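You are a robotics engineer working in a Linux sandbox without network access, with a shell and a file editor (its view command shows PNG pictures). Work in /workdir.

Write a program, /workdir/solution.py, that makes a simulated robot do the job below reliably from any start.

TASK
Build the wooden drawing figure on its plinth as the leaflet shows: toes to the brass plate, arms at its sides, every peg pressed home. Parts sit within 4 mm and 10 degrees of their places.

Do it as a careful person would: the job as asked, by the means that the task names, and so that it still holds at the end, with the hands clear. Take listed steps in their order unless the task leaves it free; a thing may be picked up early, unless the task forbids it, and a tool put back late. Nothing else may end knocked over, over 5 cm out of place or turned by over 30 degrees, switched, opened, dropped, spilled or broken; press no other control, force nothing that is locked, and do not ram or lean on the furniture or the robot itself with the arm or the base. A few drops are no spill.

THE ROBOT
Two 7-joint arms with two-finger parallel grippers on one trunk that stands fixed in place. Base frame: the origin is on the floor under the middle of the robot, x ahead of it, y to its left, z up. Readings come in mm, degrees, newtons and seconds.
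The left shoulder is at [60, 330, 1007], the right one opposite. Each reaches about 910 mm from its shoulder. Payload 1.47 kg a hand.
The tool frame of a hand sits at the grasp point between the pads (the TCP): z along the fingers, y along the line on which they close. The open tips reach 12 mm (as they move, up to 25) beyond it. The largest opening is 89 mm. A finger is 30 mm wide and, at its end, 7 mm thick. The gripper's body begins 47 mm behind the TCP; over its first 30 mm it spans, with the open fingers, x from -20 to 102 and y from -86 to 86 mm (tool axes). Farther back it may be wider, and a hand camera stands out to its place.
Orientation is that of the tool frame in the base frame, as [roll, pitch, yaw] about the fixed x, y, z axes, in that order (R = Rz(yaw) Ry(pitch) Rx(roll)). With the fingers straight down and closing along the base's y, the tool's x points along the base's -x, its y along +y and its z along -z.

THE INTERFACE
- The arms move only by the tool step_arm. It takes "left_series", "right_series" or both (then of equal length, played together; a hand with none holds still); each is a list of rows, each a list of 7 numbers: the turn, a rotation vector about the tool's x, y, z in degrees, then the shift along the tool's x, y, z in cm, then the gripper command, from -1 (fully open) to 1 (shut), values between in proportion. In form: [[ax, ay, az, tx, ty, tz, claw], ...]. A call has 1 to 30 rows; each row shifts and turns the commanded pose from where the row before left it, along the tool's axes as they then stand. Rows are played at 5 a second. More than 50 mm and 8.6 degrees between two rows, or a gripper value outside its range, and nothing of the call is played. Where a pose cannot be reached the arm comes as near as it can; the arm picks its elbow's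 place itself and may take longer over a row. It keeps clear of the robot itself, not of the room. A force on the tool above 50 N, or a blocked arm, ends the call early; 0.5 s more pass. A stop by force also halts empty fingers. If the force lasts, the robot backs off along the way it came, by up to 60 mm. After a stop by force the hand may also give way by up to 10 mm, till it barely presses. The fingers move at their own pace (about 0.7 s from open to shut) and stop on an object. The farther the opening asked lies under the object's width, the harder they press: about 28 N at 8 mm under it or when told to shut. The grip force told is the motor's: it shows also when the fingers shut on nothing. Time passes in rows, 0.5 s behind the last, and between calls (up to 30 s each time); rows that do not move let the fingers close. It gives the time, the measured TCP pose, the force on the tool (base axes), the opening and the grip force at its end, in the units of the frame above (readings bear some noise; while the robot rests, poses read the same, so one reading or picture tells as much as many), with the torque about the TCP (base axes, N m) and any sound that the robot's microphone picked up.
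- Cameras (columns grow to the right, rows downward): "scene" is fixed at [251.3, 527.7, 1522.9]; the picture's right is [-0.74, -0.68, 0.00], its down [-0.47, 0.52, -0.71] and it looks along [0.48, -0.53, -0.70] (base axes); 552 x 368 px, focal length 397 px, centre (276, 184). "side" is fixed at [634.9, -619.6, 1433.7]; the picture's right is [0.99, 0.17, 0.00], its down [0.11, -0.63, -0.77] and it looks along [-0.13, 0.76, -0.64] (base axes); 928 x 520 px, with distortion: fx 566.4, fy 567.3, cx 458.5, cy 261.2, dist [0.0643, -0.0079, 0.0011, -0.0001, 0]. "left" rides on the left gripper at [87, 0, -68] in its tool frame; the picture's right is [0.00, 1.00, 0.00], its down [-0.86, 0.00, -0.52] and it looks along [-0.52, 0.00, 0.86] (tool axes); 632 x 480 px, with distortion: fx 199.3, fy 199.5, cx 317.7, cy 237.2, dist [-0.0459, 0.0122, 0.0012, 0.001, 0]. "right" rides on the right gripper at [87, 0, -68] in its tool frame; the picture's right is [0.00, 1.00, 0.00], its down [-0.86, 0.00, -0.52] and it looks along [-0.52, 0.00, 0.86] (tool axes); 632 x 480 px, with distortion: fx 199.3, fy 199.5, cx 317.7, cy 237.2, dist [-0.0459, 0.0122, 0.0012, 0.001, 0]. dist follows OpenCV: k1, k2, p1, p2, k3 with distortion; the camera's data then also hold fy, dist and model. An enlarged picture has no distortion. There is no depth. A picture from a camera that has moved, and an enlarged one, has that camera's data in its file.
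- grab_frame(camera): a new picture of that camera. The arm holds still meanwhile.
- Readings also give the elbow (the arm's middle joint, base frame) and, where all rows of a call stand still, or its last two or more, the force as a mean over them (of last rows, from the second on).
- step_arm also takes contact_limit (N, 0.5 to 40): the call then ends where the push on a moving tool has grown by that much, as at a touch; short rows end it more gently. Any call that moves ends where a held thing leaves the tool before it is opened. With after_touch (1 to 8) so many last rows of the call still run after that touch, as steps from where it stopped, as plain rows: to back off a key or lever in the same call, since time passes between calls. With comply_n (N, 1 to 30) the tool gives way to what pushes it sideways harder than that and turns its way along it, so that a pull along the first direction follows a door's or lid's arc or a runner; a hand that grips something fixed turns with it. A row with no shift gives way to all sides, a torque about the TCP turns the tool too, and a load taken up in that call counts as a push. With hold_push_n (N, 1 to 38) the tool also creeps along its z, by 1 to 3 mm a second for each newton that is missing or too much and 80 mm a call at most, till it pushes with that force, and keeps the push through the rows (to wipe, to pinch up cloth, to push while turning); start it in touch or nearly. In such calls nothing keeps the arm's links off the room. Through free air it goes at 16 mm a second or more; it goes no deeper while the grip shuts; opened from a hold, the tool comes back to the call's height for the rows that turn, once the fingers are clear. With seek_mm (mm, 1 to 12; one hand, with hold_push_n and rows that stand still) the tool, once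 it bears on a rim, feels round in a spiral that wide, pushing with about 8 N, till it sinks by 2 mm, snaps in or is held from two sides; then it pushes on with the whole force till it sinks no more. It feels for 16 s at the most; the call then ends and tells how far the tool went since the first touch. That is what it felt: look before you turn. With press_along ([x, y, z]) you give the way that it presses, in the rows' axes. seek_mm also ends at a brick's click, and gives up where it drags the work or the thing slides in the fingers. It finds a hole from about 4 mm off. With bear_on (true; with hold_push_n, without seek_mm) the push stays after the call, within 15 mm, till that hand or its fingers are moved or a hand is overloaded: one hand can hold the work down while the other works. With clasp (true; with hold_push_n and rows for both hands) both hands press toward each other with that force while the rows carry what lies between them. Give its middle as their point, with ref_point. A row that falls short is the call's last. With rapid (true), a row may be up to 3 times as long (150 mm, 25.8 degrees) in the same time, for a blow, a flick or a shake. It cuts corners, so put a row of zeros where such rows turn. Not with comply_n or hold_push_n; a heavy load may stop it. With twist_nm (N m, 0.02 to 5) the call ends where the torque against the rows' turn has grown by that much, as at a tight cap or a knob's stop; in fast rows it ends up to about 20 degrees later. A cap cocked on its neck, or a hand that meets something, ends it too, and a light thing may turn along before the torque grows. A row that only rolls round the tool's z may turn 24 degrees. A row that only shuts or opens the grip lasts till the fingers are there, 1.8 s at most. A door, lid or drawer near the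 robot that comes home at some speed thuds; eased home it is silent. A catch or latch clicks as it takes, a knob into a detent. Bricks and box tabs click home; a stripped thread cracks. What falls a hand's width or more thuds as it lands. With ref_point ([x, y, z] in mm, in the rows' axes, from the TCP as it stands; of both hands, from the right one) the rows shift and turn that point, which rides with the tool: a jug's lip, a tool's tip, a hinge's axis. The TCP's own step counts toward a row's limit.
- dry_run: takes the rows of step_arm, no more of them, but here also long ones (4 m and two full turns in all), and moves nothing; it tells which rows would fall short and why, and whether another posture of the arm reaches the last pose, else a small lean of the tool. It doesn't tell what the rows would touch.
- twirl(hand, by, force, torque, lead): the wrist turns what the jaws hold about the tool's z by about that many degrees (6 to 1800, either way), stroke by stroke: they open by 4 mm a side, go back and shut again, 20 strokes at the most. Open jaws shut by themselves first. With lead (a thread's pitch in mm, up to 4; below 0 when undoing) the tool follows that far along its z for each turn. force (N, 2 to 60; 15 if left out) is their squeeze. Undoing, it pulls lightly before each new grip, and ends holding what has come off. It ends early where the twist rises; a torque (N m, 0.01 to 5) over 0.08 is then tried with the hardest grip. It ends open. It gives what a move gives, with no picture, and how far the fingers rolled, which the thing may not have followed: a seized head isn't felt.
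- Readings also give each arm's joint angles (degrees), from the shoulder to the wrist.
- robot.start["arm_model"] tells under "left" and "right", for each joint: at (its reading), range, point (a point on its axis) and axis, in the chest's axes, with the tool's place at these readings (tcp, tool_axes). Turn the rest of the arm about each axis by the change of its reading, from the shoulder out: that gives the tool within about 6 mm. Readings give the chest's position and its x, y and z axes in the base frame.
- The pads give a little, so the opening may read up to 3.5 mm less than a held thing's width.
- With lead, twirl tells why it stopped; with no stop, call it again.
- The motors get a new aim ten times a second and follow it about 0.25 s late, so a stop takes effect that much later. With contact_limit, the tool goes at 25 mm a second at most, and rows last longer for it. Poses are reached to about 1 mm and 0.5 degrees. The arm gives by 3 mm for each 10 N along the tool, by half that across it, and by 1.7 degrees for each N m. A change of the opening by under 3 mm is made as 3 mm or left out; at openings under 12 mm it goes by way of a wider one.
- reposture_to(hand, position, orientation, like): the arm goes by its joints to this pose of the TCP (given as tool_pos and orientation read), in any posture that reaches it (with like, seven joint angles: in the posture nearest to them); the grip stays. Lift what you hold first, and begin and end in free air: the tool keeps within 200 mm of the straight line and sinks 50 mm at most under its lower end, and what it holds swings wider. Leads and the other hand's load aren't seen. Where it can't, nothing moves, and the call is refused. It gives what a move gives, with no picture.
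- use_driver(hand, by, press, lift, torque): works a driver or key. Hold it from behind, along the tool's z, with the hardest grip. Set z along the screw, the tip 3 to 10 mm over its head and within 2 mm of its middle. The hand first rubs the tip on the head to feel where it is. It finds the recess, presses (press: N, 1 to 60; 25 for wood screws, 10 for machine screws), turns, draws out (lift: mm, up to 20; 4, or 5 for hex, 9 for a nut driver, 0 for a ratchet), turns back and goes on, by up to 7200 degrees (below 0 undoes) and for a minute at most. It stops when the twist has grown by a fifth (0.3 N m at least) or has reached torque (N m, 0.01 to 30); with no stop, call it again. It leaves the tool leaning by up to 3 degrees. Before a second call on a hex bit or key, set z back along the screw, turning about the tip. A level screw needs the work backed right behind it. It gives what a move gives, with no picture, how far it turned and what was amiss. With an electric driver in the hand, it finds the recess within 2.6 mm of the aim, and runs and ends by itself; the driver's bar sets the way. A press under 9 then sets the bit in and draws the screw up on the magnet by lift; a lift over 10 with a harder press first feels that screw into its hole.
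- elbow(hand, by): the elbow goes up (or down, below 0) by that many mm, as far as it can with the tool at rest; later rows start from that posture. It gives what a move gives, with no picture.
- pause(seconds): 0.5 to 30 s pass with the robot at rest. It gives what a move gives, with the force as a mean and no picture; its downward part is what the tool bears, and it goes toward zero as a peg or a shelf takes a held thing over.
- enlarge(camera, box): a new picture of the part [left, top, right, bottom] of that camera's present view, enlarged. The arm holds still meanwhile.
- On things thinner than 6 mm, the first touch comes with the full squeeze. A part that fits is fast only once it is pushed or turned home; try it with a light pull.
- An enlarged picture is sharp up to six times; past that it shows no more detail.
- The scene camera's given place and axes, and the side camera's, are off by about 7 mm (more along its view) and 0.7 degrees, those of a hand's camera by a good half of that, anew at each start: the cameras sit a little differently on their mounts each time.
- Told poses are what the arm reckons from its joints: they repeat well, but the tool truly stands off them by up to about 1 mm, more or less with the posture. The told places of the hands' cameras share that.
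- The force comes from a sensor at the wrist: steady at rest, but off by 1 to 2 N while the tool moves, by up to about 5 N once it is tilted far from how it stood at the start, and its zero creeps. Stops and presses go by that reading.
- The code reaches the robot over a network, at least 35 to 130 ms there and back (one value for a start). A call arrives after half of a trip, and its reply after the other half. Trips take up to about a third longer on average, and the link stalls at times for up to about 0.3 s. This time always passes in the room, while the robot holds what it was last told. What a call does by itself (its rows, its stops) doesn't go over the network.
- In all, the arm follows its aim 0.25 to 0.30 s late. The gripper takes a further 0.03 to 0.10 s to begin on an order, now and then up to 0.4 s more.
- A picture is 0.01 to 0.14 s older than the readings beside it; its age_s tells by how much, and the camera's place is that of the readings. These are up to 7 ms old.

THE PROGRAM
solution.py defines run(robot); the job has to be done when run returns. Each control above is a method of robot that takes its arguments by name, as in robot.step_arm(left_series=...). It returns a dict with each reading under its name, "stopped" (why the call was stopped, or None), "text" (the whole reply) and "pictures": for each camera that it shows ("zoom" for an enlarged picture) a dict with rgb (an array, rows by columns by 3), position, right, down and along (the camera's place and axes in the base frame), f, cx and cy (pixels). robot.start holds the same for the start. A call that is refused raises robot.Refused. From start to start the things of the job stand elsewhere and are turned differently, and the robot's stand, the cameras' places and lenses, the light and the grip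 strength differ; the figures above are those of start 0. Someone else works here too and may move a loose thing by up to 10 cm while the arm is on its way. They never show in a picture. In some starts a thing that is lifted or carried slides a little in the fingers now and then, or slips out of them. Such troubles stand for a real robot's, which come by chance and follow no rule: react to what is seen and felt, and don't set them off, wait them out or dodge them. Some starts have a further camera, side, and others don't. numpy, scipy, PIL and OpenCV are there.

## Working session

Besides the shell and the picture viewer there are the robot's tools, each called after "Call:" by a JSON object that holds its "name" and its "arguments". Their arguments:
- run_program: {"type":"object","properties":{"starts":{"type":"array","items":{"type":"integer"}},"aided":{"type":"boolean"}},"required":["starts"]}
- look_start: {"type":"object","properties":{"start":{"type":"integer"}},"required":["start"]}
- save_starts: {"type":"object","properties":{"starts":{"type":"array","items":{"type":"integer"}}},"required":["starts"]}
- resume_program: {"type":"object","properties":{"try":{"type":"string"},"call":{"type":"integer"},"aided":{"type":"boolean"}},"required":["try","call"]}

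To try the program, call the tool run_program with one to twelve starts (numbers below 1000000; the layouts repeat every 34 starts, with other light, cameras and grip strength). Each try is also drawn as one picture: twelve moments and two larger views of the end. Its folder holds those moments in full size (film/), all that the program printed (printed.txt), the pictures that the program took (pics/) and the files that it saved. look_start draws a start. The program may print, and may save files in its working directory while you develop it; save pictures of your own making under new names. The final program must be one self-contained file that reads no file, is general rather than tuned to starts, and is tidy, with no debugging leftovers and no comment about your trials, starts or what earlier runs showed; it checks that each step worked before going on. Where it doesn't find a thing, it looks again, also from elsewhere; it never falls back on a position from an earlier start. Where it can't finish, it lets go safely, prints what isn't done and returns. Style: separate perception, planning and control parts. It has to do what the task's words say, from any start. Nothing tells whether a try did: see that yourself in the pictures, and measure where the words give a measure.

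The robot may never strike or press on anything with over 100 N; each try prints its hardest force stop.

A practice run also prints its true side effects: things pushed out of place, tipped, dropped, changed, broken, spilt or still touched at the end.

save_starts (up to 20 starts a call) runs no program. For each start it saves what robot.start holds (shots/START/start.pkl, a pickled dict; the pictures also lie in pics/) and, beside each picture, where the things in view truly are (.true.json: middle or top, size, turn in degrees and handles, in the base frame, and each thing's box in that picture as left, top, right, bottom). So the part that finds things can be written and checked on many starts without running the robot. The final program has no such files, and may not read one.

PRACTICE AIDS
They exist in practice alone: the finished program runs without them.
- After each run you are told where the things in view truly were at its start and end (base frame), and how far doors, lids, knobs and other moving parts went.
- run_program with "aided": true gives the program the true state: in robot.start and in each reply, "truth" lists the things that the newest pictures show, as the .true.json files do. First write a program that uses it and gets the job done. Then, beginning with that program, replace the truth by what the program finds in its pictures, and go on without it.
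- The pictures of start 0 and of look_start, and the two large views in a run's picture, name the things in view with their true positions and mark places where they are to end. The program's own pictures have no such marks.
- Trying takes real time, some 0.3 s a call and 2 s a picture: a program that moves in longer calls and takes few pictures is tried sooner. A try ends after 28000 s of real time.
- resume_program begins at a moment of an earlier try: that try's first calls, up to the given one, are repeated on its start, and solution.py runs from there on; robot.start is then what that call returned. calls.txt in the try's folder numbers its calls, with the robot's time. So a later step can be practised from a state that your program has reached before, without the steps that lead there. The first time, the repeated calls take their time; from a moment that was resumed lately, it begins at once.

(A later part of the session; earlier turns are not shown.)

```bash
cd /workdir; cat src/90_job.py
```

```text
class Job:
    """Builds the figure step by step, checking each move, and tries anew after a setback."""

    TRIES = 6  # for each step
    SEEN = 0.4  # the agreement from which a part counts as being where it is expected
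    SEARCH = [0 * Z, 0 * Z] + [1.8 * bearing(angle) for angle in (0, 180, 60, 240, 120, 300)]  # aims around a hole

    def __init__(self, robot):
        self.rig = Rig(robot)
        self.hands = self.rig.hands
        self.scene = None
        self.pressed = {"plinth"}  # the places whose pegs are home
        self.doubts = []  # parts that may have moved a little
        self.lost = True  # whether the whole table has to be looked over
        self.surveys = 0
        self.failed_grips = []

    def run(self):
        for shape in dict.fromkeys(step.shape for step in STEPS):
            steps, self.failed_grips = [step for step in STEPS if step.shape is shape], []
            for _ in range(self.TRIES * len(steps) + 1):
                waiting = [step for step in steps if step.name not in self.pressed]
                if not waiting:
                    break
                try:
                    self.update(steps)
                    self.advance(max(waiting, key=self._urgency))
                except Setback as setback:
                    print(f"{shape.name}: {setback}")
                    self.recover()
            else:
                break
        self.finish()

    def _urgency(self, step):
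        """Of two like steps, one that is begun comes first, then the one farther from the robot."""
        return step.name in self.scene.figure, self.scene.target(step)[0, 3]

    def advance(self, step):
        if step.name not in self.scene.figure:
            planner = Planner(self.scene, step)
            parts = [part for part in self.scene.loose if part.shape is step.shape]
            if not parts:
                raise Setback("it was not found")
            part, stance, only_move = planner.pick(parts, self.failed_grips)
            if part is None:
                self.lost = True
                raise Setback("there is no way to take it")
            hand = self.pick_up(part, stance, only_move)
            if only_move:
                return self.lay_down(hand)
            self.insert(*self.ready_to_place(hand, step), step)
        if step.name not in self.pressed:
            self.press_from_above(step)
        print(f"{step.name}: pressed home")

    # ---- looking

    def _map(self, without=()):
        self.rig.relief = Relief(self.scene.things(without))

    def update(self, steps):
        """Brings the scene up to date as far as is needed."""
        while self.doubts and not self.lost:
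            part = self.doubts.pop()
            self.lost = not self.inspect(part.middle, [part.shape])
        if not self.lost:
            wanted = any(step.name not in self.scene.figure for step in steps)
            self.lost = wanted and not any(part.shape is steps[0].shape for part in self.scene.loose)
        if self.lost:
            self.survey()
        self._map()

    def survey(self):
        """Looks over the whole table and then closely at each part that seems to lie about."""
        rig, before = self.rig, self.scene
        rig.relief = Relief(UNSEEN + (before.things() if before else []))
        views = rig.tour(min(25 * self.surveys, 60))
        self.surveys += 1
        fingers = [] if before else [rig.fingers(side) for side in SIDES]
        survey = Survey(views)
        scene = survey.fixtures(fingers)
        if scene is None:
            raise Setback("the plinth or a board was not found")
        survey.known_parts(scene, before, self.pressed)
        settle(scene.things([scene.leaflet]), views, loose_views=views, fingers=fingers)
        self.scene, self.doubts, self.lost = scene, [], False
        self._map()
        for guess in survey.strays(scene, 10):
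            if scene.missing() and not covered(guess.middle, scene.loose):
                self.inspect(guess.middle, scene.missing())

    def inspect(self, point, shapes):
        """Looks at a place from two sides, and enters the part that lies there in the scene."""
        rig, known, views = self.rig, self.scene.things(), []
        probes = point + 9 * np.array([X, -X, Y, -Y, Z])
        span = 50 + 2.2 * max(shape.radius for shape in shapes)
        for side in SIDES if point[1] > 0 else SIDES[::-1]:
            rig.park(other(side))
            while len(views) < 2 and rig.observe(side, probes, known, (40, 55, 70), [view.eye for view in views]):
                views.append(rig.picture(side, point, span))
            if len(views) == 2:
                break
        score, part = max((match_near(shape, point, views, known) for shape in set(shapes)), key=lambda pair: pair[0])
        if score < 0.6 or any(overlap(part, thing) > 3 for thing in known):
            return False
        self.scene.loose.append(part)
        self._map()
        return True

    def measure_hold(self, hand, views):
        """Finds how the part really sits in the fingers."""
        part = hand.part
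        if not hand.holds(hand.hold.width) and hand.opening < 3:
            raise Setback("it slipped out of the fingers")
        if fit_held(part, hand.tool, views, self.scene.things()) < self.SEEN:
            raise Setback("it does not show in the fingers")
        hand.hold.tool = inverse(part.pose) @ hand.tool

    def _own_view(self, hand):
        part = hand.part
        centre = part.middle if hand.shape is not ARM else place(part.pose, (12, 0, -20))
        return self.rig.picture(hand.side, centre, min(2 * hand.shape.radius, 80) + 35)

    # ---- handling

    def pick_up(self, part, stance, rough):
        rig, hand, expected = self.rig, self.hands[stance.side], part.pose
        rig.withdraw(hand.side)
        hand.grip(stance.opening)
        rig.come_over(hand.side, stance.tool, 40)
        hand.rest()
        view = rig.picture(hand.side, part.middle, 2 * part.shape.radius + 35)
        self.scene.loose.remove(part)
        self.doubts.append(part)
        score = recheck(part, [view], self.scene.things())
        distance, angle = unlike(part.shape, part.pose, expected)
        if score < self.SEEN or distance > 3.5 or angle > 10:
            raise Setback("it is not where it was seen")
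        tool = corrected(stance.tool, part.pose @ inverse(expected))
        self.failed_grips.append(stance.grip)
        hand.move(shifted(tool, (hand.aim[2, 3] - tool[2, 3]) * Z))
        if hand.creep(tool, 5):
            if hand.tool[2, 3] > tool[2, 3] + 2:
                raise Setback("the fingers met something on their way down")
            hand.glide(shifted(hand.aim, 1.5 * Z))
        hand.grip(0)
        if not (hand.holds(stance.grip.width) or rough and hand.opening > 0.5 * stance.grip.width):
            hand.grip(stance.opening)
            raise Setback("the fingers did not take it as planned")
        hand.shape, hand.hold = part.shape, Grip(stance.grip.tool, stance.grip.width)
        self.doubts.remove(part)
        self._map()
        if hand.glide(shifted(hand.aim, (PEG + 4) * Z), 4, contact_limit=12):
            raise Setback("it did not come up freely")
        if part.shape is ARM:
            hand.move(shifted(tool, doorstep(ARM, part.pose)))
        rig.withdraw(hand.side)
        if hand.opening < 3:
            raise Setback("it slipped out of the fingers")
        if rough:
            self.failed_grips.pop()
        return hand

    def lay_down(self, hand):
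        """Lays the held part on a free spot of the table, where it is looked at anew."""
        tool = laying(self.scene, hand.side, hand.hold, hand.shape, hand.tool[:3, 3])
        if tool is None:
            raise Setback("there is no free spot for it")
        self.rig.come_over(hand.side, tool)
        if hand.creep(tool):
            hand.glide(shifted(hand.aim, 1.0 * Z))
        self.doubts.append(hand.part)
        self.let_go(hand, 10)
        self.rig.withdraw(hand.side)

    @staticmethod
    def let_go(hand, gap):
        hand.grip(max(hand.opening, hand.hold.width) + gap)
        hand.shape = hand.hold = None

    def ready_to_place(self, hand, step):
        """Passes the part to the other hand where that is needed. Gives the hand that is to place it, and its stance."""
        planner = Planner(self.scene, step)
        self.measure_hold(hand, [self._own_view(hand)])
        for _ in range(4):
            stance = planner.placing(hand.side, hand.hold)
            if stance is not None and planner.goal.workable(stance):
                return hand, stance
            meeting = planner.handover(hand.side, hand.hold)
            if meeting is None:
                break
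            hand = self.hand_over(hand, meeting)
        raise Setback("it can't be placed from this grip")

    def hand_over(self, giver, meeting):
        """Gives the hand that holds the part afterwards: still the giver, if the part has slid too far for the plan."""
        rig, taker, grip = self.rig, self.hands[other(giver.side)], meeting.grip

        def grasp(back):
            return giver.part.pose @ grip.tool @ pose(None, -back * Z)

        rig.withdraw(taker.side)
        taker.grip(grip.width + Handover.GAP)
        rig.travel(giver.side, meeting.joints[giver.side])
        rig.travel(taker.side, taker.linkage.follow(meeting.joints[taker.side], grasp(Handover.RUN_UP)), make_way=False)
        start = taker.aim
        try:
            for back in (55, 22):
                taker.move(grasp(back))
                span = min(2 * giver.shape.radius, 80) + 35
                self.measure_hold(giver, [rig.picture(taker.side, grasp(-15)[:3, 3], span), self._own_view(giver)])
                if Handover.gaps(giver.hold, Handover.extents(grip, -1)[None])[0] < 0.5:
                    return giver
            if taker.creep(grasp(0)) and apart(taker.tool, grasp(0))[0] > 1.5:
                raise Setback("the hands met before the part was reached")
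            taker.grip(0)
            if not taker.holds(grip.width):
                raise Setback("the second hand did not take it")
            taker.shape, taker.hold = giver.shape, Grip(grip.tool, grip.width)
            self.let_go(giver, Handover.GAP - 3)
            giver.move(giver.aim @ pose(None, -Handover.RUN_UP * Z))
        finally:
            if taker.shape is None:
                taker.grip(grip.width + Handover.GAP)
                taker.glide(start)
        self.measure_hold(taker, [self._own_view(taker)])
        return taker

    # ---- building

    def _seated_tool(self, hand, step):
        """The tool pose that puts the held part into its place."""
        held = hand.part.pose
        frames = likenesses(step.shape, self.scene.target(step), held)
        return min(frames, key=lambda frame: apart(frame, held)[1]) @ hand.hold.tool

    def _sight(self, hand, step, sides):
        """Measures the held part and its place in the same pictures. Tells whether the part showed well.

        Beside the hand's own camera, the other one looks from where it is watching and from so many new sides."""
        rig, scene, part, watcher = self.rig, self.scene, hand.part, other(hand.side)
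        hole, figure = scene.target(step)[:3, 3], list(scene.figure.values())
        probes = np.vstack([hole + 7 * np.array([X, -X, Y, -Y]) + Z, place(part.pose, np.outer((-7, -3, 2, 8), Z))])
        centre, span = (hole + part.pose[:3, 3]) / 2 + 5 * Z, 80 + 25 * (step.shape.radius > 25)
        views = [rig.picture(side, centre, span) for side in (hand.side, watcher) if side == hand.side or rig.sees(side, centre)]
        for _ in range(sides):
            if rig.observe(watcher, probes, scene.things(), (12, 25, 40), [view.eye for view in views]):
                views.append(rig.picture(watcher, centre, span))
        for view in views[1:]:
            align(view, figure, scene.things() + [part])
        score = fit_held(part, hand.tool, views, scene.things(), figure[-2:])
        fit_figure(scene, views, [part])
        if min(agreement(scene.figure[name], views, scene.things() + [part], 0.6) for name in step.bearers) < 0.3:
            self.lost = True
            raise Setback("the figure is not where it was seen")
        if score > self.SEEN:
            hand.hold.tool = inverse(part.pose) @ hand.tool
        return score > self.SEEN

    def _hover(self, hand, step, sides):
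        """Lines the held part up over its hole. Gives the tool pose at which the part is home."""
        for _ in range(4):
            seen, sides = self._sight(hand, step, sides), 1
            seated = self._seated_tool(hand, step)
            if seen and np.linalg.norm((seated - hand.tool)[:2, 3]) < 4 and apart(seated, hand.tool)[1] < 4:
                return seated
            if hand.creep(shifted(seated, (PEG + 12) * Z), 6):
                raise Setback("it met something over its place")
        raise Setback("it can't be lined up with its hole")

    def _enter(self, hand, step, seated):
        """Lowers the peg into its hole, feeling for the way, and presses on it. Tells whether it went in."""
        link, peg = self.rig.link, self.scene.target(step)[:3, 3]
        if hand.creep(shifted(seated, (PEG + 3.5) * Z), 6):
            return False
        hand.rest(2)
        unloaded, snaps = hand.force, link.snaps
        if hand.creep(shifted(seated, 1.8 * Z), 4, 2):
            hand.press(peg, unloaded, 10, seated[2, 3] + 4)
        if hand.opening < 3:
            raise Setback("it slipped out of the fingers")
        if hand.tool[2, 3] > seated[2, 3] + 5:
            return False
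        if step.shape is not ARM or np.linalg.norm((place(hand.tool, 18 * Z) - peg)[:2]) < 14:
            hand.press(peg, unloaded, 22, seated[2, 3] - 2)
        if link.snaps > snaps:
            self.pressed.add(step.name)
            return True
        hand.hold.tool = inverse(shifted(hand.part.pose, max(peg[2] - hand.part.pose[2, 3], 0) * Z)) @ hand.tool
        return not self._sight(hand, step, 0) or (hand.part.pose - self.scene.target(step))[2, 3] < 4.5

    def insert(self, hand, stance, step):
        """Sets the held part's peg into its hole, presses on it and lets go."""
        rig, scene = self.rig, self.scene
        hover = shifted(stance.tool, doorstep(step.shape, stance.frame))
        rig.come_over(hand.side, hover)
        if hand.creep(hover, 6, 5):
            self.lost = True
            raise Setback("it met something over the figure")
        for attempt, offset in enumerate(self.SEARCH):
            if attempt < 2 or attempt % 3 == 2:
                seated = self._hover(hand, step, 1 if rig.sees(other(hand.side), scene.target(step)[:3, 3]) else 2)
            if self._enter(hand, step, shifted(seated, offset)):
                break
            hand.move(shifted(hand.aim, 12 * Z))
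        else:
            raise Setback("its peg did not find the hole")
        scene.figure[step.name] = Thing(step.shape, scene.target(step), scene.plinth, step.seat)
        self.let_go(hand, stance.opening - stance.grip.width)
        self._map()
        rig.withdraw(hand.side)
        self.check(step)

    def check(self, step):
        """Looks whether the part of a step stands in its place, and gives how high it stands over it."""
        rig, part = self.rig, self.scene.figure[step.name]
        joint = place(part.pose, 10 * Z)
        for side in SIDES:
            if not any(rig.sees(camera, joint) for camera in SIDES):
                rig.observe(side, joint + 15 * np.array([X, -X, Y, -Y]), self.scene.things(), (12, 25, 40))
        views = [rig.picture(side, joint, 100) for side in SIDES if rig.sees(side, joint)]
        rest = [thing for thing in self.scene.figure.values() if thing is not part]
        for view in views:
            align(view, rest, self.scene.things())
        settle([part], views, self.scene.things(), loose_views=views, landmarks=rest)
        if step.name not in self.pressed and agreement(part, views, self.scene.things(), 0.6) < 0.3:
            del self.scene.figure[step.name]
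            self.lost = True
            raise Setback("it does not stand in its place")
        return (part.pose - self.scene.target(step))[2, 3]

    def press_from_above(self, step):
        """Presses a part home with the shut fingertips. One that does not snap has to bear the full force and sit flush."""
        rig, scene, part = self.rig, self.scene, self.scene.figure[step.name]
        top = top_of(step.shape)
        site = Site(step.shape, part.pose, scene.things([part]))
        stances = site.stances(pokes(top + 1.5 * Z), {0: 0}, exact=True, leeway=1.0).values()
        ranked = sorted(stances, key=lambda stance: stance.cost + stance.grip.cost)
        stance = next((stance for stance in ranked if site.spaces[stance.side].posture(stance.tool, None, 40)[0] is not None), None)
        if stance is None:
            raise Setback("its top can't be reached")
        hand = self.hands[stance.side]
        rig.withdraw(hand.side)
        hand.grip(0)
        rig.come_over(hand.side, stance.tool)
        hand.rest()
        fit_figure(scene, [rig.picture(hand.side, place(part.pose, top - 15 * Z), 110)])
        tool = shifted(stance.tool, place(part.pose, top) - place(stance.frame, top))
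        hand.move(shifted(tool, 8 * Z))
        hand.rest(2)
        unloaded, snaps = hand.force, rig.link.snaps
        hand.creep(shifted(tool, -1 * Z), 4, 2)
        borne = hand.press(place(part.pose, top), unloaded, 34, tool[2, 3] - 6)
        rig.withdraw(hand.side)
        if rig.link.snaps == snaps and (not borne or self.check(step) > 2.5):
            raise Setback("it did not go home")
        self.pressed.add(step.name)

    # ---- ending

    def recover(self):
        """Gets the hands empty and into free air."""
        for hand in self.hands.values():
            try:
                if hand.shape is not None and hand.opening < 3:
                    hand.shape = hand.hold = None
                    self.lost = True
                if self.scene is not None:
                    self.rig.relief = Relief(self.scene.things() + self.doubts)
                self.rig.withdraw(hand.side)
                if hand.shape is not None:
                    self.lay_down(hand)
            except Setback as setback:
                print(f"while recovering: {setback}")

    def finish(self):
        for side in SIDES:
            try:
                self.rig.park(side)
            except Setback as setback:
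                print(f"while parking: {setback}")
        undone = [step.name for step in STEPS if step.name not in self.pressed]
        print(f"Not done: {', '.join(undone)}." if undone else "The figure is built.")


def run(robot):
    Job(robot).run()
```

```bash
cd /workdir; cat src/40_view.py src/42_fit.py
```

```text
# ======================================================================================================================
# PERCEPTION
# ======================================================================================================================

@dataclass(eq=False)
class Thing:
    shape: Shape
    pose: np.ndarray
    base: object = None  # the thing that it is seated in
    seat: np.ndarray = None  # its pose there

    @property
    def middle(self):
        return place(self.pose, self.shape.middle)


@dataclass(eq=False)
class Mount:
    """How a camera really sits on its hand, as a correction to the place that is told."""
    correction: np.ndarray = field(default_factory=lambda: np.eye(4))


class View:
    """An enlarged, undistorted picture from a hand camera, with the grippers as they stood when it was taken."""

    def __init__(self, picture, mount, grippers):
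        self.told = pose(np.stack([picture[axis] for axis in ("right", "down", "along")], 1), picture["position"])
        self.mount, self.grippers = mount, grippers
        self.correction = np.eye(4)  # for the error of the arm in this posture
        self.f, self.centre = float(picture["f"]), np.array([picture["cx"], picture["cy"]], float) - 0.5
        self.size = np.array(picture["rgb"].shape[1::-1])
        self.colours = tones(picture["rgb"])
        self.tensor = edge_tensor(self.colours)
        self.grain = float(np.sqrt(np.median(self.tensor[::4, ::4, 0] + self.tensor[::4, ::4, 2])))

    @property
    def frame(self):
        return self.told @ self.mount.correction @ self.correction

    @property
    def eye(self):
        return self.frame[:3, 3]

    def project(self, points):
        local = place(inverse(self.frame), points)
        return self.centre + self.f * local[..., :2] / np.maximum(local[..., 2:], 1)

    def shows(self, points, border=4):
        pixels = self.project(points)
        return ((pixels > border) & (pixels < self.size - 1 - border)).all(-1)

    def scale(self, point):
        """Pixels for each mm at a point."""
        return self.f / max(place(inverse(self.frame), point)[2], 1)


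def tones(rgb):
    """Lightness and two kinds of hue, on a logarithmic scale, so that differences don't depend on the light."""
    red, green, blue = cv2.split(np.log(rgb.astype(np.float32) + 20))
    return cv2.merge([(red + green + blue) / 3, red - blue, 2 * green - red - blue])


def edge_tensor(colours, blur=0.9):
    """The products xx, xy and yy of the picture's slopes, summed over its channels."""
    smooth = cv2.GaussianBlur(colours, (0, 0), blur)
    dx, dy = (cv2.Sobel(smooth, cv2.CV_32F, *order, scale=1 / 8) for order in ((1, 0), (0, 1)))
    return cv2.merge([cv2.transform(a * b, np.float32([[1, 1, 0.3]])) for a, b in ((dx, dx), (dx, dy), (dy, dy))])


def edge_strength(tensor, nx, ny):
    """How clearly the picture shows an edge with a given normal."""
    xx, xy, yy = tensor[..., 0], tensor[..., 1], tensor[..., 2]
    across = np.maximum(xx * nx ** 2 + 2 * xy * nx * ny + yy * ny ** 2, 0)
    return np.maximum(np.sqrt(across) - np.sqrt(np.maximum(xx + yy - across, 0)), 0)


def sample(image, pixels):
    return cv2.remap(image, pixels.astype(np.float32), None, cv2.INTER_LINEAR, borderMode=cv2.BORDER_REPLICATE)


def hidden(points, eye, things, margin):
    """Which points have one of the things between them and the eye."""
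    result = np.zeros(len(points), bool)
    for thing in things:
        back = inverse(thing.pose)
        origins, local_eye = place(back, points), place(back, eye)
        rays = unit(local_eye - origins)
        if not passes_near(origins, rays, thing.shape, margin).any():
            continue
        for hull in thing.shape.hulls:
            near = np.nonzero(passes_near(origins, rays, hull, margin) & ~result)[0]
            if len(near):
                entry, leave = hull.span(origins[near], rays[near], margin)
                distance = np.linalg.norm(local_eye - origins[near], axis=1)
                result[near] = (entry < leave) & (leave > 1 + 3 * max(margin, 0)) & (leave < distance)
    return result


def passes_near(origins, rays, solid, margin):
    offsets = solid.middle - origins
    along = np.maximum(np.sum(offsets * rays, axis=1), 0)
    return np.sum(offsets ** 2, axis=1) - along ** 2 < (solid.radius + max(margin, 0)) ** 2


def outline(shape, eye, count, in_view=None):
    """Samples of the edges of a shape that show from an eye in its own frame: points, directions and their spacing."""
    rays = unit(eye - shape.points)
    a, b = np.sum(shape.face_a * rays, axis=1), np.sum(shape.face_b * rays, axis=1)
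    rim = a * b < 0
    chosen = np.nonzero(rim | shape.creased & (np.minimum(a, b) > 0.2))[0]
    if in_view is not None:
        chosen = chosen[in_view(shape.points[chosen])]
    if len(chosen) < 6:
        return np.zeros((0, 3)), np.zeros((0, 3)), 1.0
    weights = shape.lengths[chosen] * np.linalg.norm(np.cross(shape.tangents[chosen], rays[chosen]), axis=1)
    total = np.cumsum(weights * np.where(rim[chosen] | shape.marked[chosen], 1, 0.6))
    count = int(min(count, total[-1] / 0.8 + 1))
    chosen = chosen[np.searchsorted(total, (np.arange(count) + 0.5) * total[-1] / count)]
    for n, hull in enumerate(shape.hulls):
        entry, leave = hull.span(shape.points[chosen], rays[chosen], 0.15)
        chosen = chosen[(shape.owners[chosen] == n) | (entry >= leave) | (leave < 0.6)]
    round_rim = unit(np.cross(shape.face_a[chosen] + shape.face_b[chosen], rays[chosen]))
    return shape.points[chosen], np.where(shape.creased[chosen, None], shape.tangents[chosen], round_rim), total[-1] / count


class Trace:
    """The edges of one thing that one view should show."""

    def __init__(self, thing, view, others, count=150):
        self.thing, self.view = thing, view
        points, tangents, self.spacing = outline(thing.shape, place(inverse(thing.pose), view.eye), count,
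                                                 lambda points: view.shows(place(thing.pose, points)))
        world = place(thing.pose, points)
        keep = ~hidden(world, view.eye, [cover for cover in others if cover is not thing], 0.3)
        if thing.shape.name != "fingers":
            keep[keep] = ~hidden(world[keep], view.eye, view.grippers, 1.0)
        self.points, self.tangents = points[keep], tangents[keep]

    def __len__(self):
        return len(self.points)

    def search(self, reach):
        """For each sample: its normal in the picture, and the offset and clearness of the best edge within reach (px)."""
        view, frame = self.view, self.thing.pose
        pixels = view.project(place(frame, self.points))
        along = unit(view.project(place(frame, self.points + 0.1 * self.tangents)) - pixels)
        normals = along[:, ::-1] * [1, -1]
        step = max(0.5, reach / 24)
        offsets = np.arange(-int(reach / step) - 1, int(reach / step) + 2) * step
        line = pixels[:, None] + offsets[:, None] * normals[:, None]
        tensor = sum(sample(view.tensor, line + side * along[:, None]) for side in (-1.2, 0, 1.2)) / 3
        strength = edge_strength(tensor, normals[:, :1], normals[:, 1:])
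        before, middle, after = strength[:, :-2], strength[:, 1:-1], strength[:, 2:]
        clearness = np.where((middle >= before) & (middle > after), middle ** 2 / (middle ** 2 + (2 * view.grain) ** 2), 0)
        best = np.argmax(clearness * middle ** 0.3 * np.exp(-(offsets[1:-1] / reach) ** 2), axis=1)
        before, middle, after, clearness = (v[np.arange(len(best)), best] for v in (before, middle, after, clearness))
        fraction = np.clip(0.5 * (before - after) / np.minimum(before - 2 * middle + after, -1e-9), -0.5, 0.5)
        return normals, offsets[best + 1] + step * fraction, clearness

    def equations(self, reach):
        """How the offsets change with the thing's and with the camera's pose; the offsets; their weights."""
        view, scale = self.view, self.view.scale(self.thing.middle)
        reach = max(reach * scale, 1.5)
        normals, offsets, clearness = self.search(reach)
        world = place(self.thing.pose, self.points)
        local = place(inverse(view.frame), world)
        slope = np.c_[normals, -np.sum(normals * local[:, :2], axis=1) / local[:, 2]] * view.f / local[:, 2:]
        pull = slope @ view.frame[:3, :3].T
        share = min(1, self.spacing / 3, 30 / len(self))  # neighbouring samples have much the same errors
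        weights = share * clearness / (1 + (3 * offsets / reach) ** 2) / (0.4 ** 2 + (0.25 * scale) ** 2)
        return (np.c_[pull, np.cross(world - self.thing.middle, pull)], -np.c_[slope, np.cross(local, slope)],
                offsets, weights)

    def matches(self, tolerance):
        """For each sample, from 0 to 1, how well the picture bears it out."""
        tolerance = np.hypot(tolerance * self.view.scale(self.thing.middle), 0.7)
        _, offsets, clearness = self.search(1.6 * tolerance)
        return clearness * np.exp(-0.5 * (offsets / tolerance) ** 4)


def traces(things, views, others, count=150):
    found = [Trace(thing, view, others, count) for thing in things for view in views
             if view.shows(thing.middle, -thing.shape.radius * view.scale(thing.middle))]
    return [trace for trace in found if len(trace) > 5]


def agreement(thing, views, others, tolerance=0.5):
    """The share of a thing's edges that the pictures bear out; things that hardly show get little."""
    found = [trace.matches(tolerance) for trace in traces([thing], views, others)]
    return float(sum(matches.sum() for matches in found) / (sum(map(len, found)) + 8))


@dataclass
class Tie:
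    """What is known of a thing's pose beforehand: a pose on a parent (or in the room), and its play along own axes."""
    thing: Thing
    expected: np.ndarray
    play: tuple  # three lengths and three angles
    parent: Thing = None
    axes: np.ndarray = field(default_factory=lambda: np.eye(3))  # those of the play, in the expected frame

    def equations(self):
        expected = self.expected if self.parent is None else self.parent.pose @ self.expected
        at = self.thing.pose[:3, 3]
        error = np.r_[expected[:3, 3] - at, to_rotvec(expected[:3, :3] @ self.thing.pose[:3, :3].T)]
        weigh = np.kron(np.eye(2), (expected[:3, :3] @ self.axes).T) / np.r_[self.play[:3], np.radians(self.play[3:])][:, None]
        blocks = [(self.thing, 1)] + ([] if self.parent is None else [(self.parent, -1)])
        return [(thing, sign * weigh @ carried(at - thing.middle)) for thing, sign in blocks], weigh @ error


def carried(lever):
    """How a shift and a turn of a body move a frame at the end of a lever."""
    result = np.eye(6)
    result[:3, 3:] = np.cross(lever, np.eye(3))
    return result


class Adjustment:
    """Moves things, and within their play the cameras, till the models' edges lie on the pictures' edges."""

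    ARM_PLAY = np.r_[[1.0] * 3, np.radians([0.12] * 3)]
    MOUNT_PLAY = np.r_[[3.0] * 3, np.radians([0.35] * 3)]

    def __init__(self, things, views, others=(), ties=(), loose_views=(), landmarks=(), fingers=()):
        """Landmarks are matched but stay put. With fingers, each with its own view, the cameras' mounts are fitted too."""
        self.shown, self.views, self.fingers = [*things, *landmarks], list(views), list(fingers)
        self.covers = self.shown + [thing for thing in others if thing not in self.shown]
        self.things = [*things, *(tie.thing for tie, _ in fingers)]
        self.ties = [*ties, *(tie for tie, _ in fingers)]
        self.cameras = [(view, self.ARM_PLAY) for view in loose_views] + [(view.mount, self.MOUNT_PLAY) for _, view in fingers]
        unknowns = self.things + [camera for camera, _ in self.cameras]
        self.columns = {unknown: slice(6 * n, 6 * n + 6) for n, unknown in enumerate(unknowns)}
        self.size = 6 * len(unknowns)

    def run(self, reaches=(3, 2, 1.5, 1, 0.8, 0.8), count=150):
        for n, reach in enumerate(reaches):
            if n % 3 == 0:
                found = traces(self.shown, self.views, self.covers, count)
                found += [Trace(tie.thing, view, [], 300) for tie, view in self.fingers]
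            self._step(found, reach)
        return self

    def _step(self, found, reach):
        self.matrix, self.vector = np.zeros((self.size, self.size)), np.zeros(self.size)
        for trace in found:
            by_thing, by_camera, offsets, weights = trace.equations(reach)
            root = np.sqrt(weights)[:, None]
            self._add([(trace.thing, by_thing * root), (trace.view, by_camera * root),
                       (trace.view.mount, by_camera * root)], offsets * root[:, 0])
        for tie in self.ties:
            self._add(*tie.equations())
        for camera, play in self.cameras:
            self._add([(camera, np.diag(1 / play))], -np.r_[camera.correction[:3, 3], to_rotvec(camera.correction[:3, :3])] / play)
        for thing in self.things:
            self._add([(thing, np.diag([1, 1, 1] + [thing.shape.radius] * 3) / 4)], np.zeros(6))
        change = np.linalg.solve(self.matrix, self.vector)
        for thing in self.things:
            shift, spin = np.split(change[self.columns[thing]], 2)
            rotation = from_rotvec(spin) @ thing.pose[:3, :3]
            thing.pose = pose(rotation, thing.middle + shift - rotation @ thing.shape.middle)
        for camera, _ in self.cameras:
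            shift, spin = np.split(change[self.columns[camera]], 2)
            camera.correction = camera.correction @ pose(from_rotvec(spin), shift)

    def _add(self, blocks, errors):
        blocks = [(self.columns[unknown], block) for unknown, block in blocks if unknown in self.columns]
        for rows, a in blocks:
            self.vector[rows] += a.T @ errors
            for columns, b in blocks:
                self.matrix[rows, columns] += a.T @ b
```

```bash
cd /workdir; cat src/44_search.py src/46_scene.py
```

```text
class Ground:
    """Several views laid onto level planes, with their tones taken relative to those of the table."""

    CORNER, CELL, SIZE = np.array([340.0, -680.0]), 2.0, (320, 680)
    HEIGHTS = TABLE + np.array([9, 15, 23, 33, 45])

    def __init__(self, views):
        self.views = views
        self.cells = self.CORNER + self.CELL * np.moveaxis(np.indices(self.SIZE), 0, -1)
        points = self._plane(TABLE)[::4, ::4]
        self.table_tones = []
        for view in views:
            colours = sample(view.colours, view.project(points))[view.shows(points)]
            self.table_tones.append(np.median(colours[colours[:, 1] >= np.percentile(colours[:, 1], 65)], axis=0))

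    def _plane(self, z):
        return np.dstack([self.cells, np.full(self.SIZE, z)])

    def _layers(self, images, z):
        points = self._plane(z)
        layers = np.array([sample(image, view.project(points)) for view, image in zip(self.views, images)])
        layers[~np.array([view.shows(points, 1) for view in self.views])] = np.nan
        return layers

    def tones(self, z):
        """The median over the views; black where none shows the place."""
        layers = np.sort(self._layers([view.colours - tone for view, tone in zip(self.views, self.table_tones)], z), axis=0)
        counts = np.isfinite(layers).sum(0, keepdims=True)
        return np.nan_to_num(np.take_along_axis(layers, np.maximum(counts - 1, 0) // 2, 0)[0], nan=-2)

    def rectangles(self, feature, half_x, half_y, headings, count):
        """The best places for a rectangle that is full of a feature while its surroundings are not."""
        feature, cell = cv2.resize(feature, None, fx=0.5, fy=0.5, interpolation=cv2.INTER_AREA), 2 * self.CELL
        reach = int((np.hypot(half_x, half_y) + 30) / cell)
        offsets = cell * np.moveaxis(np.mgrid[-reach:reach + 1, -reach:reach + 1], 0, -1)
        scores = []
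        for angle in headings:
            outside = (np.abs(offsets @ turn(Z, angle)[:2, :2]) - (half_x, half_y)).max(-1)
            inner, ring = np.clip(0.5 - outside / cell, 0, 1), np.clip(2.5 - np.abs(outside - 9) / cell, 0, 1)
            scores.append(cv2.filter2D(feature, -1, inner / inner.sum() - ring / ring.sum()))
        scores, middles = np.array(scores), self.cells[::2, ::2] + self.CELL / 2
        for _ in range(count):
            n, row, column = np.unravel_index(np.argmax(scores), scores.shape)
            yield pose(turn(Z, headings[n]), [*middles[row, column], TABLE])
            scores[:, np.linalg.norm(middles - middles[row, column], axis=-1) < 0.9 * (half_x + half_y)] = -1

    def lightness(self, known):
        """For each of several heights, how much lighter than the table the wood is there, leaving out what is known."""
        images = []
        for view, tone in zip(self.views, self.table_tones):
            light, hue, green = cv2.split(view.colours - np.float32(tone))
            wooden = (np.abs(green) < 0.3) & (light > -0.6) & ((hue > -0.5 * tone[1]) | (light > 0.1))
            weight = cv2.GaussianBlur(np.float32(wooden), (0, 0), 25) + 0.05
            image = np.where(wooden, light - cv2.GaussianBlur(light * wooden, (0, 0), 25) / weight, -0.15)
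            image = np.clip(image, -0.3, 0.3).astype(np.float32)
            for thing in known + view.grippers:
                for hull in thing.shape.hulls[(1 + (thing.shape is PLINTH)) * (thing.shape in BASES):]:
                    corners = place(thing.pose, hull.corners)
                    if place(inverse(view.frame), corners)[:, 2].min() > 20:
                        cv2.fillConvexPoly(image, cv2.convexHull(np.int32(view.project(corners))), np.nan)
            images.append(image)
        layers = [self._layers(images, z) for z in self.HEIGHTS]
        return [(np.nansum(layer, 0) - 0.02) / (np.isfinite(layer).sum(0) + 0.7) for layer in layers]

    def blobs(self, lightness, width):
        """The middles of light patches of about a given width, the clearest first."""
        sigma = 0.3 * width / self.CELL
        response = np.array([cv2.GaussianBlur(layer, (0, 0), sigma) - cv2.GaussianBlur(layer, (0, 0), 2 * sigma)
                             for layer in lightness], np.float32)
        best = response.max(0)
        size = 2 * int(0.3 * width / self.CELL) + 1
        rows, columns = np.nonzero((best == cv2.dilate(best, np.ones((size, size), np.uint8))) & (best > 0.01))
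        points = np.c_[self.cells[rows, columns], self.HEIGHTS[response.argmax(0)[rows, columns]] - 5]
        return points[np.argsort(-best[rows, columns])]


def spread_directions(count):
    n = np.arange(count) + 0.5
    z, angle = 1 - 2 * n / count, n * np.pi * (3 - np.sqrt(5))
    return np.c_[np.sqrt(1 - z ** 2) * np.cos(angle), np.sqrt(1 - z ** 2) * np.sin(angle), z]


class Templates:
    """The outlines of one shape from all sides, to find it near a place however it is turned."""

    POINTS, BINS, WINDOW = 40, 12, 8

    def __init__(self, shape):
        self.shape, self.cell = shape, max(1.2, shape.radius / 15)
        self.directions = spread_directions(300)
        self.points, self.tangents = np.zeros((2, len(self.directions), self.POINTS, 3))
        for n, direction in enumerate(self.directions):
            points, tangents, _ = outline(shape, shape.middle + 1000 * direction, 150)
            chosen = np.linspace(0, len(points) - 1, self.POINTS).astype(int)
            self.points[n], self.tangents[n] = points[chosen] - shape.middle, tangents[chosen]
        spins = np.radians(np.arange(0, 360 / shape.symmetry, 15) if shape.symmetry else [0])
        axes = np.array([turn_onto(Z, axis) for axis in spread_directions(220 if shape.symmetry else 400)])
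        self.rotations = (axes[:, None] @ about(2, spins)).reshape(-1, 3, 3)
        self.rest = -(self.rotations[:, 2] @ (shape.corners - shape.middle).T).min(1)

    @classmethod
    @functools.cache
    def of(cls, shape):
        return cls(shape)

    def _responses(self, view, centre, axes, known):
        """For each direction, how clearly an edge shows in each cell of a small map around a place."""
        half = int(self.shape.radius / self.cell) + self.WINDOW + 2
        size, fine = 2 * half + 1, 2 * int(np.ceil(view.scale(centre) * self.cell / 2))

        def grid(factor):
            steps = ((np.arange(size * factor) + 0.5) / factor - 0.5 - half) * self.cell
            return centre + steps[:, None, None] * axes[1] + steps[:, None] * axes[0]

        colours = cv2.resize(sample(view.colours, view.project(grid(fine))), (2 * size,) * 2, interpolation=cv2.INTER_AREA)
        tensor = edge_tensor(colours - cv2.GaussianBlur(colours, (0, 0), 2.5), 0.7)
        cells = grid(1).reshape(-1, 3)
        unseen = hidden(cells + 6 * axes[2], view.eye, known + view.grippers, 1.0) | ~view.shows(cells)
        responses = []
        for angle in np.arange(self.BINS) * np.pi / self.BINS:
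            strength = cv2.dilate(edge_strength(tensor, np.cos(angle), np.sin(angle)), np.ones((2, 2), np.uint8))[1::2, 1::2]
            responses.append(np.where(unseen.reshape(size, size), 0.3, strength ** 2 / (strength ** 2 + 0.02 ** 2)))
        return np.uint8(255 * np.array(responses)), half

    def _scores(self, view, centre, known):
        """For each rotation and each shift across the line of sight, how well the outline matches."""
        sight = unit(view.eye - centre)
        axes = turn_onto(Z, sight).T
        responses, half = self._responses(view, centre, axes, known)
        nearest = np.argmax(sight @ self.rotations @ self.directions.T, axis=1)
        onto = np.swapaxes(axes[:2] @ self.rotations, 1, 2)
        cells = np.round(self.points[nearest] @ onto / self.cell).astype(int) + half - self.WINDOW
        along = self.tangents[nearest] @ onto
        bins = np.round(np.arctan2(along[..., 0], -along[..., 1]) / np.pi * self.BINS).astype(int) % self.BINS
        windows = np.lib.stride_tricks.sliding_window_view(responses, (2 * self.WINDOW + 1,) * 2, (1, 2))
        scores = np.zeros((len(cells), *windows.shape[-2:]), np.uint16)
        for n in range(self.POINTS):
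            scores += windows[bins[:, n], cells[:, n, 1], cells[:, n, 0]]
        return scores / np.float32(255 * self.POINTS), axes

    def guesses(self, centre, views, known, count):
        """The likeliest poses near a place, all different, each with its score."""
        maps = [self._scores(view, centre, known) for view in views]
        promising = np.argsort(-sum(scores.max((1, 2)) for scores, _ in maps))[:200]
        shifts = np.moveaxis(np.mgrid[-7:8, -7:8, -4:5], 0, -1).reshape(-1, 3)
        total = 0
        for scores, axes in maps:
            columns, rows = np.clip(np.round(axes[:2] @ shifts.T).astype(int) + self.WINDOW, 0, 2 * self.WINDOW)
            total = total + scores[promising][:, rows, columns] / len(maps)
        middles = centre + shifts * self.cell
        total[middles[:, 2] < TABLE + self.rest[promising, None] - 2 * self.cell] = 0
        found = []
        for n in np.argsort(-total.max(1)):
            rotation, middle = self.rotations[promising[n]], middles[np.argmax(total[n])]
            frame = pose(rotation, middle - rotation @ self.shape.middle)
            if all(unlike(self.shape, frame, taken)[1] > 28 for _, taken in found):
                found.append((float(total[n].max()), frame))
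            if len(found) == count:
                break
        return found


def likenesses(shape, frame, near):
    """The poses in which a shape looks as it does in a given one; of a round shape's, the nearest to another pose."""
    if shape.symmetry:
        return [frame @ pose(turn(Z, 360 * n / shape.symmetry)) for n in range(shape.symmetry)]
    return [pose(turn_onto(near[:3, 2], frame[:3, 2]) @ near[:3, :3], frame[:3, 3])]


def unlike(shape, a, b):
    """How far a shape's middle is shifted, and by what angle it is turned, between two poses."""
    return (np.linalg.norm(place(a, shape.middle) - place(b, shape.middle)),
            min(apart(like, b)[1] for like in likenesses(shape, a, b)))


def best_views(point, views, known, count):
    """The views that show a place largest, with nothing known in the way."""
    probes = point + 8 * np.array([X, -X, Y, -Y, Z])
    shares = [(view.shows(probes, 10) & ~hidden(probes, view.eye, known + view.grippers, 0)).mean() for view in views]
    ranked = sorted(zip(shares, views), key=lambda pair: -pair[0] * pair[1].scale(point))
    return [view for share, view in ranked if share > 0.5][:count]


def match_near(shape, centre, views, known, tries=5):
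    """The pose near a place in which a shape best fits the views, as a thing, with its agreement."""
    views = best_views(centre, views, known, 5)
    best = 0.0, None
    if not views:
        return best
    guesses = Templates.of(shape).guesses(centre, views[:4], known, tries)
    for score, frame in guesses:
        if score > max(0.45, 0.88 * guesses[0][0]):
            thing = Thing(shape, frame)
            Adjustment([thing], views, known).run((3, 3, 2.5, 2, 2, 1.5, 1.2, 1, 1), 80)
            best = max(best, (agreement(thing, views, known, 0.6), thing), key=lambda pair: pair[0])
    return best


def tie_of(thing):
    """What is known of a thing's pose from the way in which it stands."""
    if thing.shape in BASES or thing.shape is LEAFLET:
        return Tie(thing, seat(*thing.pose[:2, 3], TABLE, heading(thing.pose)), (30, 30, 0.2, 0.05, 0.05, 20))
    if thing.base is None:
        return Tie(thing, thing.pose.copy(), (3, 3, 3, 6, 6, 6))
    play = 0.4 + 0.003 * thing.seat[2, 3] if thing.shape.pegs else 3
    return Tie(thing, thing.seat, (play, play, 0.6, 1.2, 1.2, 10 if thing.shape.symmetry else 0.2), thing.base)


def settle(things, views, others=(), reaches=(3, 2, 1.5, 1, 0.8, 0.8), **freedoms):
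    return Adjustment(things, views, others, [tie_of(thing) for thing in things], **freedoms).run(reaches)


def recheck(part, views, others):
    """Refits a loose part close to where it was seen before, and gives its agreement."""
    tilt = 3 if part.base is None else 1
    tie = Tie(part, part.pose.copy(), (2.5, 2.5, 0.6, tilt, tilt, 6), axes=part.pose[:3, :3].T)
    Adjustment([part], views, others, [tie]).run((4, 3, 2, 1.5, 1, 0.8))
    return agreement(part, views, others, 0.6)


def fit_held(part, tool, views, others, landmarks=()):
    """Refits a part in the fingers, where it may have slid, and gives its agreement in the view that shows it worst.

    The first view sets the frame. One view alone hardly tells how far off the part is, so that stays as expected."""
    sight, corrections = unit(part.middle - place(tool, EYE)), [view.correction for view in views]
    axes = np.stack([np.cross(tool[:3, 1], sight), tool[:3, 1], sight], 1)

    def fit(frame, slide, reaches):
        for view, correction in zip(views, corrections):
            view.correction = correction
        trial = Thing(part.shape, frame)
        play = slide * np.array([1, 0.3, 1 if len(views) > 1 else 0.15, 1, 2, 1])
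        tie = Tie(trial, frame.copy(), play, axes=frame[:3, :3].T @ axes)
        Adjustment([trial], views, others, [tie], views[1:], landmarks).run(reaches, 100)
        score = np.mean([agreement(trial, [view], others, 0.8) for view in views])
        return score, trial.pose, [view.correction for view in views]

    found = [fit(part.pose, 2, (4, 3, 2, 1.5, 1, 0.8))]
    if found[0][0] < 0.65:
        pinch = tool @ pose(None, 16 * Z)
        shifts = [0 * Z, -6 * Z] + [6 * Z, 6 * sight, -6 * sight] * (len(views) > 1)
        for angle, shift in [(angle, 0 * Z) for angle in (-14, 14, -28, 28)] + [(0, shift) for shift in shifts]:
            moved = shifted(pinch @ pose(turn(Y, angle)) @ inverse(pinch) @ part.pose, shift)
            found.append(fit(moved, 5, (6, 5, 4, 3, 2, 1.5, 1, 0.8, 0.8)))
    _, part.pose, corrections = max(found, key=lambda trial: trial[0] + 0.07 * (trial is found[0]))
    for view, correction in zip(views, corrections):
        view.correction = correction
    return min((trace.matches(0.8).mean() for trace in traces([part], views, others) if len(trace) > 20), default=0.0)


def fit_figure(scene, views, carried=()):
    """Refits the figure, and parts that are carried over it, to close views. The first view sets the frame."""
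    plinth, parts = scene.plinth, list(scene.figure.values())[1:]
    ties = [Tie(plinth, plinth.pose.copy(), (1.5, 1.5, 0.4, 0.05, 0.05, 1))] + [tie_of(part) for part in parts]
    ties += [Tie(part, part.pose.copy(), (1, 1, 1, 1.5, 1.5, 1.5)) for part in carried]
    Adjustment([plinth, *parts, *carried], views, scene.things(), ties, views[1:]).run((4, 3, 2.5, 2, 1.5, 1.2, 1, 0.8, 0.8))


def align(view, landmarks, others):
    """Fits a view to things whose places are known."""
    Adjustment([], [view], others, loose_views=[view], landmarks=landmarks).run((5, 4, 3, 2.5, 2, 1.5))


def overlap(a, b):
    """How deeply two things reach into each other."""
    if np.linalg.norm(a.middle - b.middle) > a.shape.radius + b.shape.radius:
        return 0.0
    points = place(inverse(b.pose) @ a.pose, np.vstack([a.shape.skin[::3], a.shape.middle]))
    return max(hull.depth(points).max() for hull in b.shape.hulls)


class Scene:
    """All that is known to be on the table."""

    def __init__(self, plinth, boards, leaflet):
        self.plinth, self.boards, self.leaflet = plinth, boards, leaflet
        self.figure = {"plinth": plinth}  # the places of the figure that are filled
        self.loose = []

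    def things(self, without=()):
        everything = [*self.figure.values(), *self.boards, *self.loose, self.leaflet]
        return [thing for thing in everything if thing is not None and thing not in without]

    def front(self):
        """The x from which on there is surely table: where the boards begin."""
        return float(np.mean([board.middle[0] for board in self.boards])) - 85

    def target(self, step):
        """Where the part of a step belongs: upright, facing as the plinth does, over the holes of its bearers."""
        bearers = [self.figure[name] for name in step.bearers]
        frames = [bearer.pose if bearer is self.plinth else bearer.pose @ inverse(bearer.seat) for bearer in bearers]
        return pose((self.plinth.pose @ step.seat)[:3, :3], np.mean([place(frame, step.seat[:3, 3]) for frame in frames], 0))

    def missing(self):
        """The kinds of the parts that are neither built in nor seen, the largest first."""
        shapes = [step.shape for step in STEPS]
        for thing in self.things():
            if thing.shape in shapes:
                shapes.remove(thing.shape)
        return sorted(shapes, key=lambda shape: -shape.radius)


class Survey:
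    """Reads a scene from pictures of the whole table."""

    ROUGH = (14, 10, 8, 6, 4, 3, 2, 2, 1.5)
    GREY, BROWN, PAPER = (-0.25, -0.49, -0.1), (-0.5, -0.02, -0.18), (0.2, -0.33, -0.09)  # tones, against the table's
    LIKELY, FOUND, SURE = 0.33, 0.42, 0.66  # agreements

    def __init__(self, views):
        self.views, self.ground = views, Ground(views)
        self.tones = self.ground.tones(TABLE + BOARD_TOP)

    def _like(self, tone):
        return np.exp(-0.5 * np.sum(((self.tones - tone) / (0.25, 0.15, 0.07)) ** 2, axis=-1))

    def _best(self, shape, frames, others=()):
        """The best fitting of several guesses, with its agreement."""
        things = [Thing(shape, frame) for frame in frames]
        for thing in things:
            settle([thing], self.views, others, self.ROUGH)
        return max(((agreement(thing, self.views, others, 1.0), thing) for thing in things), key=lambda pair: pair[0])

    def fixtures(self, fingers):
        """The plinth, the boards and the leaflet. With views of the fingers, the cameras' mounts are fitted too."""
        slabs = [Thing(LEG_BOARD, frame) for frame in self.ground.rectangles(self._like(self.GREY), 85, 85, range(0, 90, 3), 2)]
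        settle(slabs, self.views, reaches=self.ROUGH, fingers=fingers)
        turns = [pose(turn(Z, angle)) for angle in range(0, 360, 90)]
        racks = [max((Thing(TRUNK_BOARD, slab.pose @ quarter) for quarter in turns), key=self._rack_agreement) for slab in slabs]
        trunk = max(racks, key=self._rack_agreement)
        legs = max((Thing(LEG_BOARD, slabs[1 - racks.index(trunk)].pose @ quarter) for quarter in turns), key=self._filling)
        boards = [board for board in (legs, trunk) if agreement(board, self.views, [], 1.5) > 0.4]
        score, plinth = self._best(PLINTH, map(self._toward_plate, self.ground.rectangles(
            self._like(self.BROWN), 60, 50, range(0, 180, 4), 2)), boards)
        if score < 0.4 or len(boards) < 2:
            return None
        strips = self.ground.rectangles(self._like(self.PAPER), 210, 20, range(-120, -58, 2), 3)
        _, leaflet = self._best(LEAFLET, [strip @ seat(x, 68, 0) for strip in strips for x in range(-45, 46, 18)], boards)
        return Scene(plinth, boards, leaflet)

    def _rack_agreement(self, board):
        arms = [Thing(shape, board.pose @ where) for shape, _, where in PACKING if shape is ARM]
        return agreement(board, self.views, arms, 2.0)

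    def _filling(self, board):
        """How well the holes of a board and the parts that should stand in them show."""
        parts = [Thing(shape, board.pose @ where) for shape, base, where in PACKING if base is board.shape]
        return agreement(board, self.views, [], 1.2) + 0.1 * sum(agreement(part, self.views, [], 1.5) for part in parts)

    def _toward_plate(self, frame):
        """Of the plinth's two ways round, that with the light brass plate at its front."""
        def brassiness(candidate):
            plate = place(candidate, [(x, y, 0) for x in range(-18, 19, 3) for y in (-45, -42, -39)])
            tones = sample(self.tones, (plate[None, :, 1::-1] - Ground.CORNER[::-1]) / Ground.CELL)[0]
            return np.mean(tones @ [1, 0.5, 1])

        return max((frame, frame @ pose(turn(Z, 180))), key=brassiness)

    def seated(self, shape, base, where, known):
        """The part in a seat, if the pictures show it there."""
        views = best_views(place(base.pose @ where, shape.middle), self.views, [], 6)
        swings = (0, -25, 25, -50, 50) if shape is ARM or shape is FOOT or shape is CHEST else (0,)
        for swing in swings:
            part = Thing(shape, base.pose @ where @ seat(0, 0, 0, swing), base, where @ seat(0, 0, 0, swing))
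            settle([part], views, known, (3, 2, 1.5, 1.5, 1, 1))
            distance, angle = apart(part.pose, base.pose @ part.seat)
            score = agreement(part, views, known, 0.8)
            if score > self.FOUND and distance < 6 and lean(part.pose) < 6:
                part.seat = inverse(base.pose) @ seat(*place(base.pose, where[:3, 3]), heading(part.pose))
                return part
        return None

    def known_parts(self, scene, before, pressed):
        """Enters the parts that stand in the figure or on the boards, and those that still lie where they did before."""
        for step in STEPS:
            if step.name in pressed:
                scene.figure[step.name] = Thing(step.shape, scene.plinth.pose @ step.seat, scene.plinth, step.seat)
            elif before is not None and pressed.issuperset(step.bearers):
                part = self.seated(step.shape, scene.plinth, step.seat, scene.things())
                scene.figure.update({step.name: part} if part else {})
        for part in before.loose if before else ():
            if part.base is None and recheck(Thing(part.shape, part.pose), self.views, scene.things()) > self.FOUND:
                scene.loose.append(part)
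        for shape, base_shape, where in PACKING:
            if shape in scene.missing():
                board = next(board for board in scene.boards if board.shape is base_shape)
                scene.loose += filter(None, [self.seated(shape, board, where, scene.things())])

    def strays(self, scene, depth):
        """Guesses at the parts that lie about, the best first, from so many light patches for each kind."""
        lightness = self.ground.lightness(scene.things())
        known, wanted, guesses = scene.things(), scene.missing(), []
        for shape in dict.fromkeys(wanted):
            blobs = (blob for blob in self.ground.blobs(lightness, shape.girth) if not covered(blob, known))
            for blob in itertools.islice(blobs, depth):
                score, part = match_near(shape, blob, self.views, known) if shape in wanted else (0, None)
                if score > self.LIKELY and all(overlap(part, thing) < 4 for thing in known):
                    guesses.append((score, part))
                    if score > self.SURE:
                        known.append(part)
                        wanted.remove(shape)
        distinct = []
        for _, part in sorted(guesses, key=lambda guess: -guess[0]):
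            if all(overlap(part, taken) < 4 for taken in distinct):
                distinct.append(part)
        return distinct


def covered(point, things):
    return any(hull.depth(place(inverse(thing.pose), point)) > 0 for thing in things for hull in thing.shape.hulls)
```

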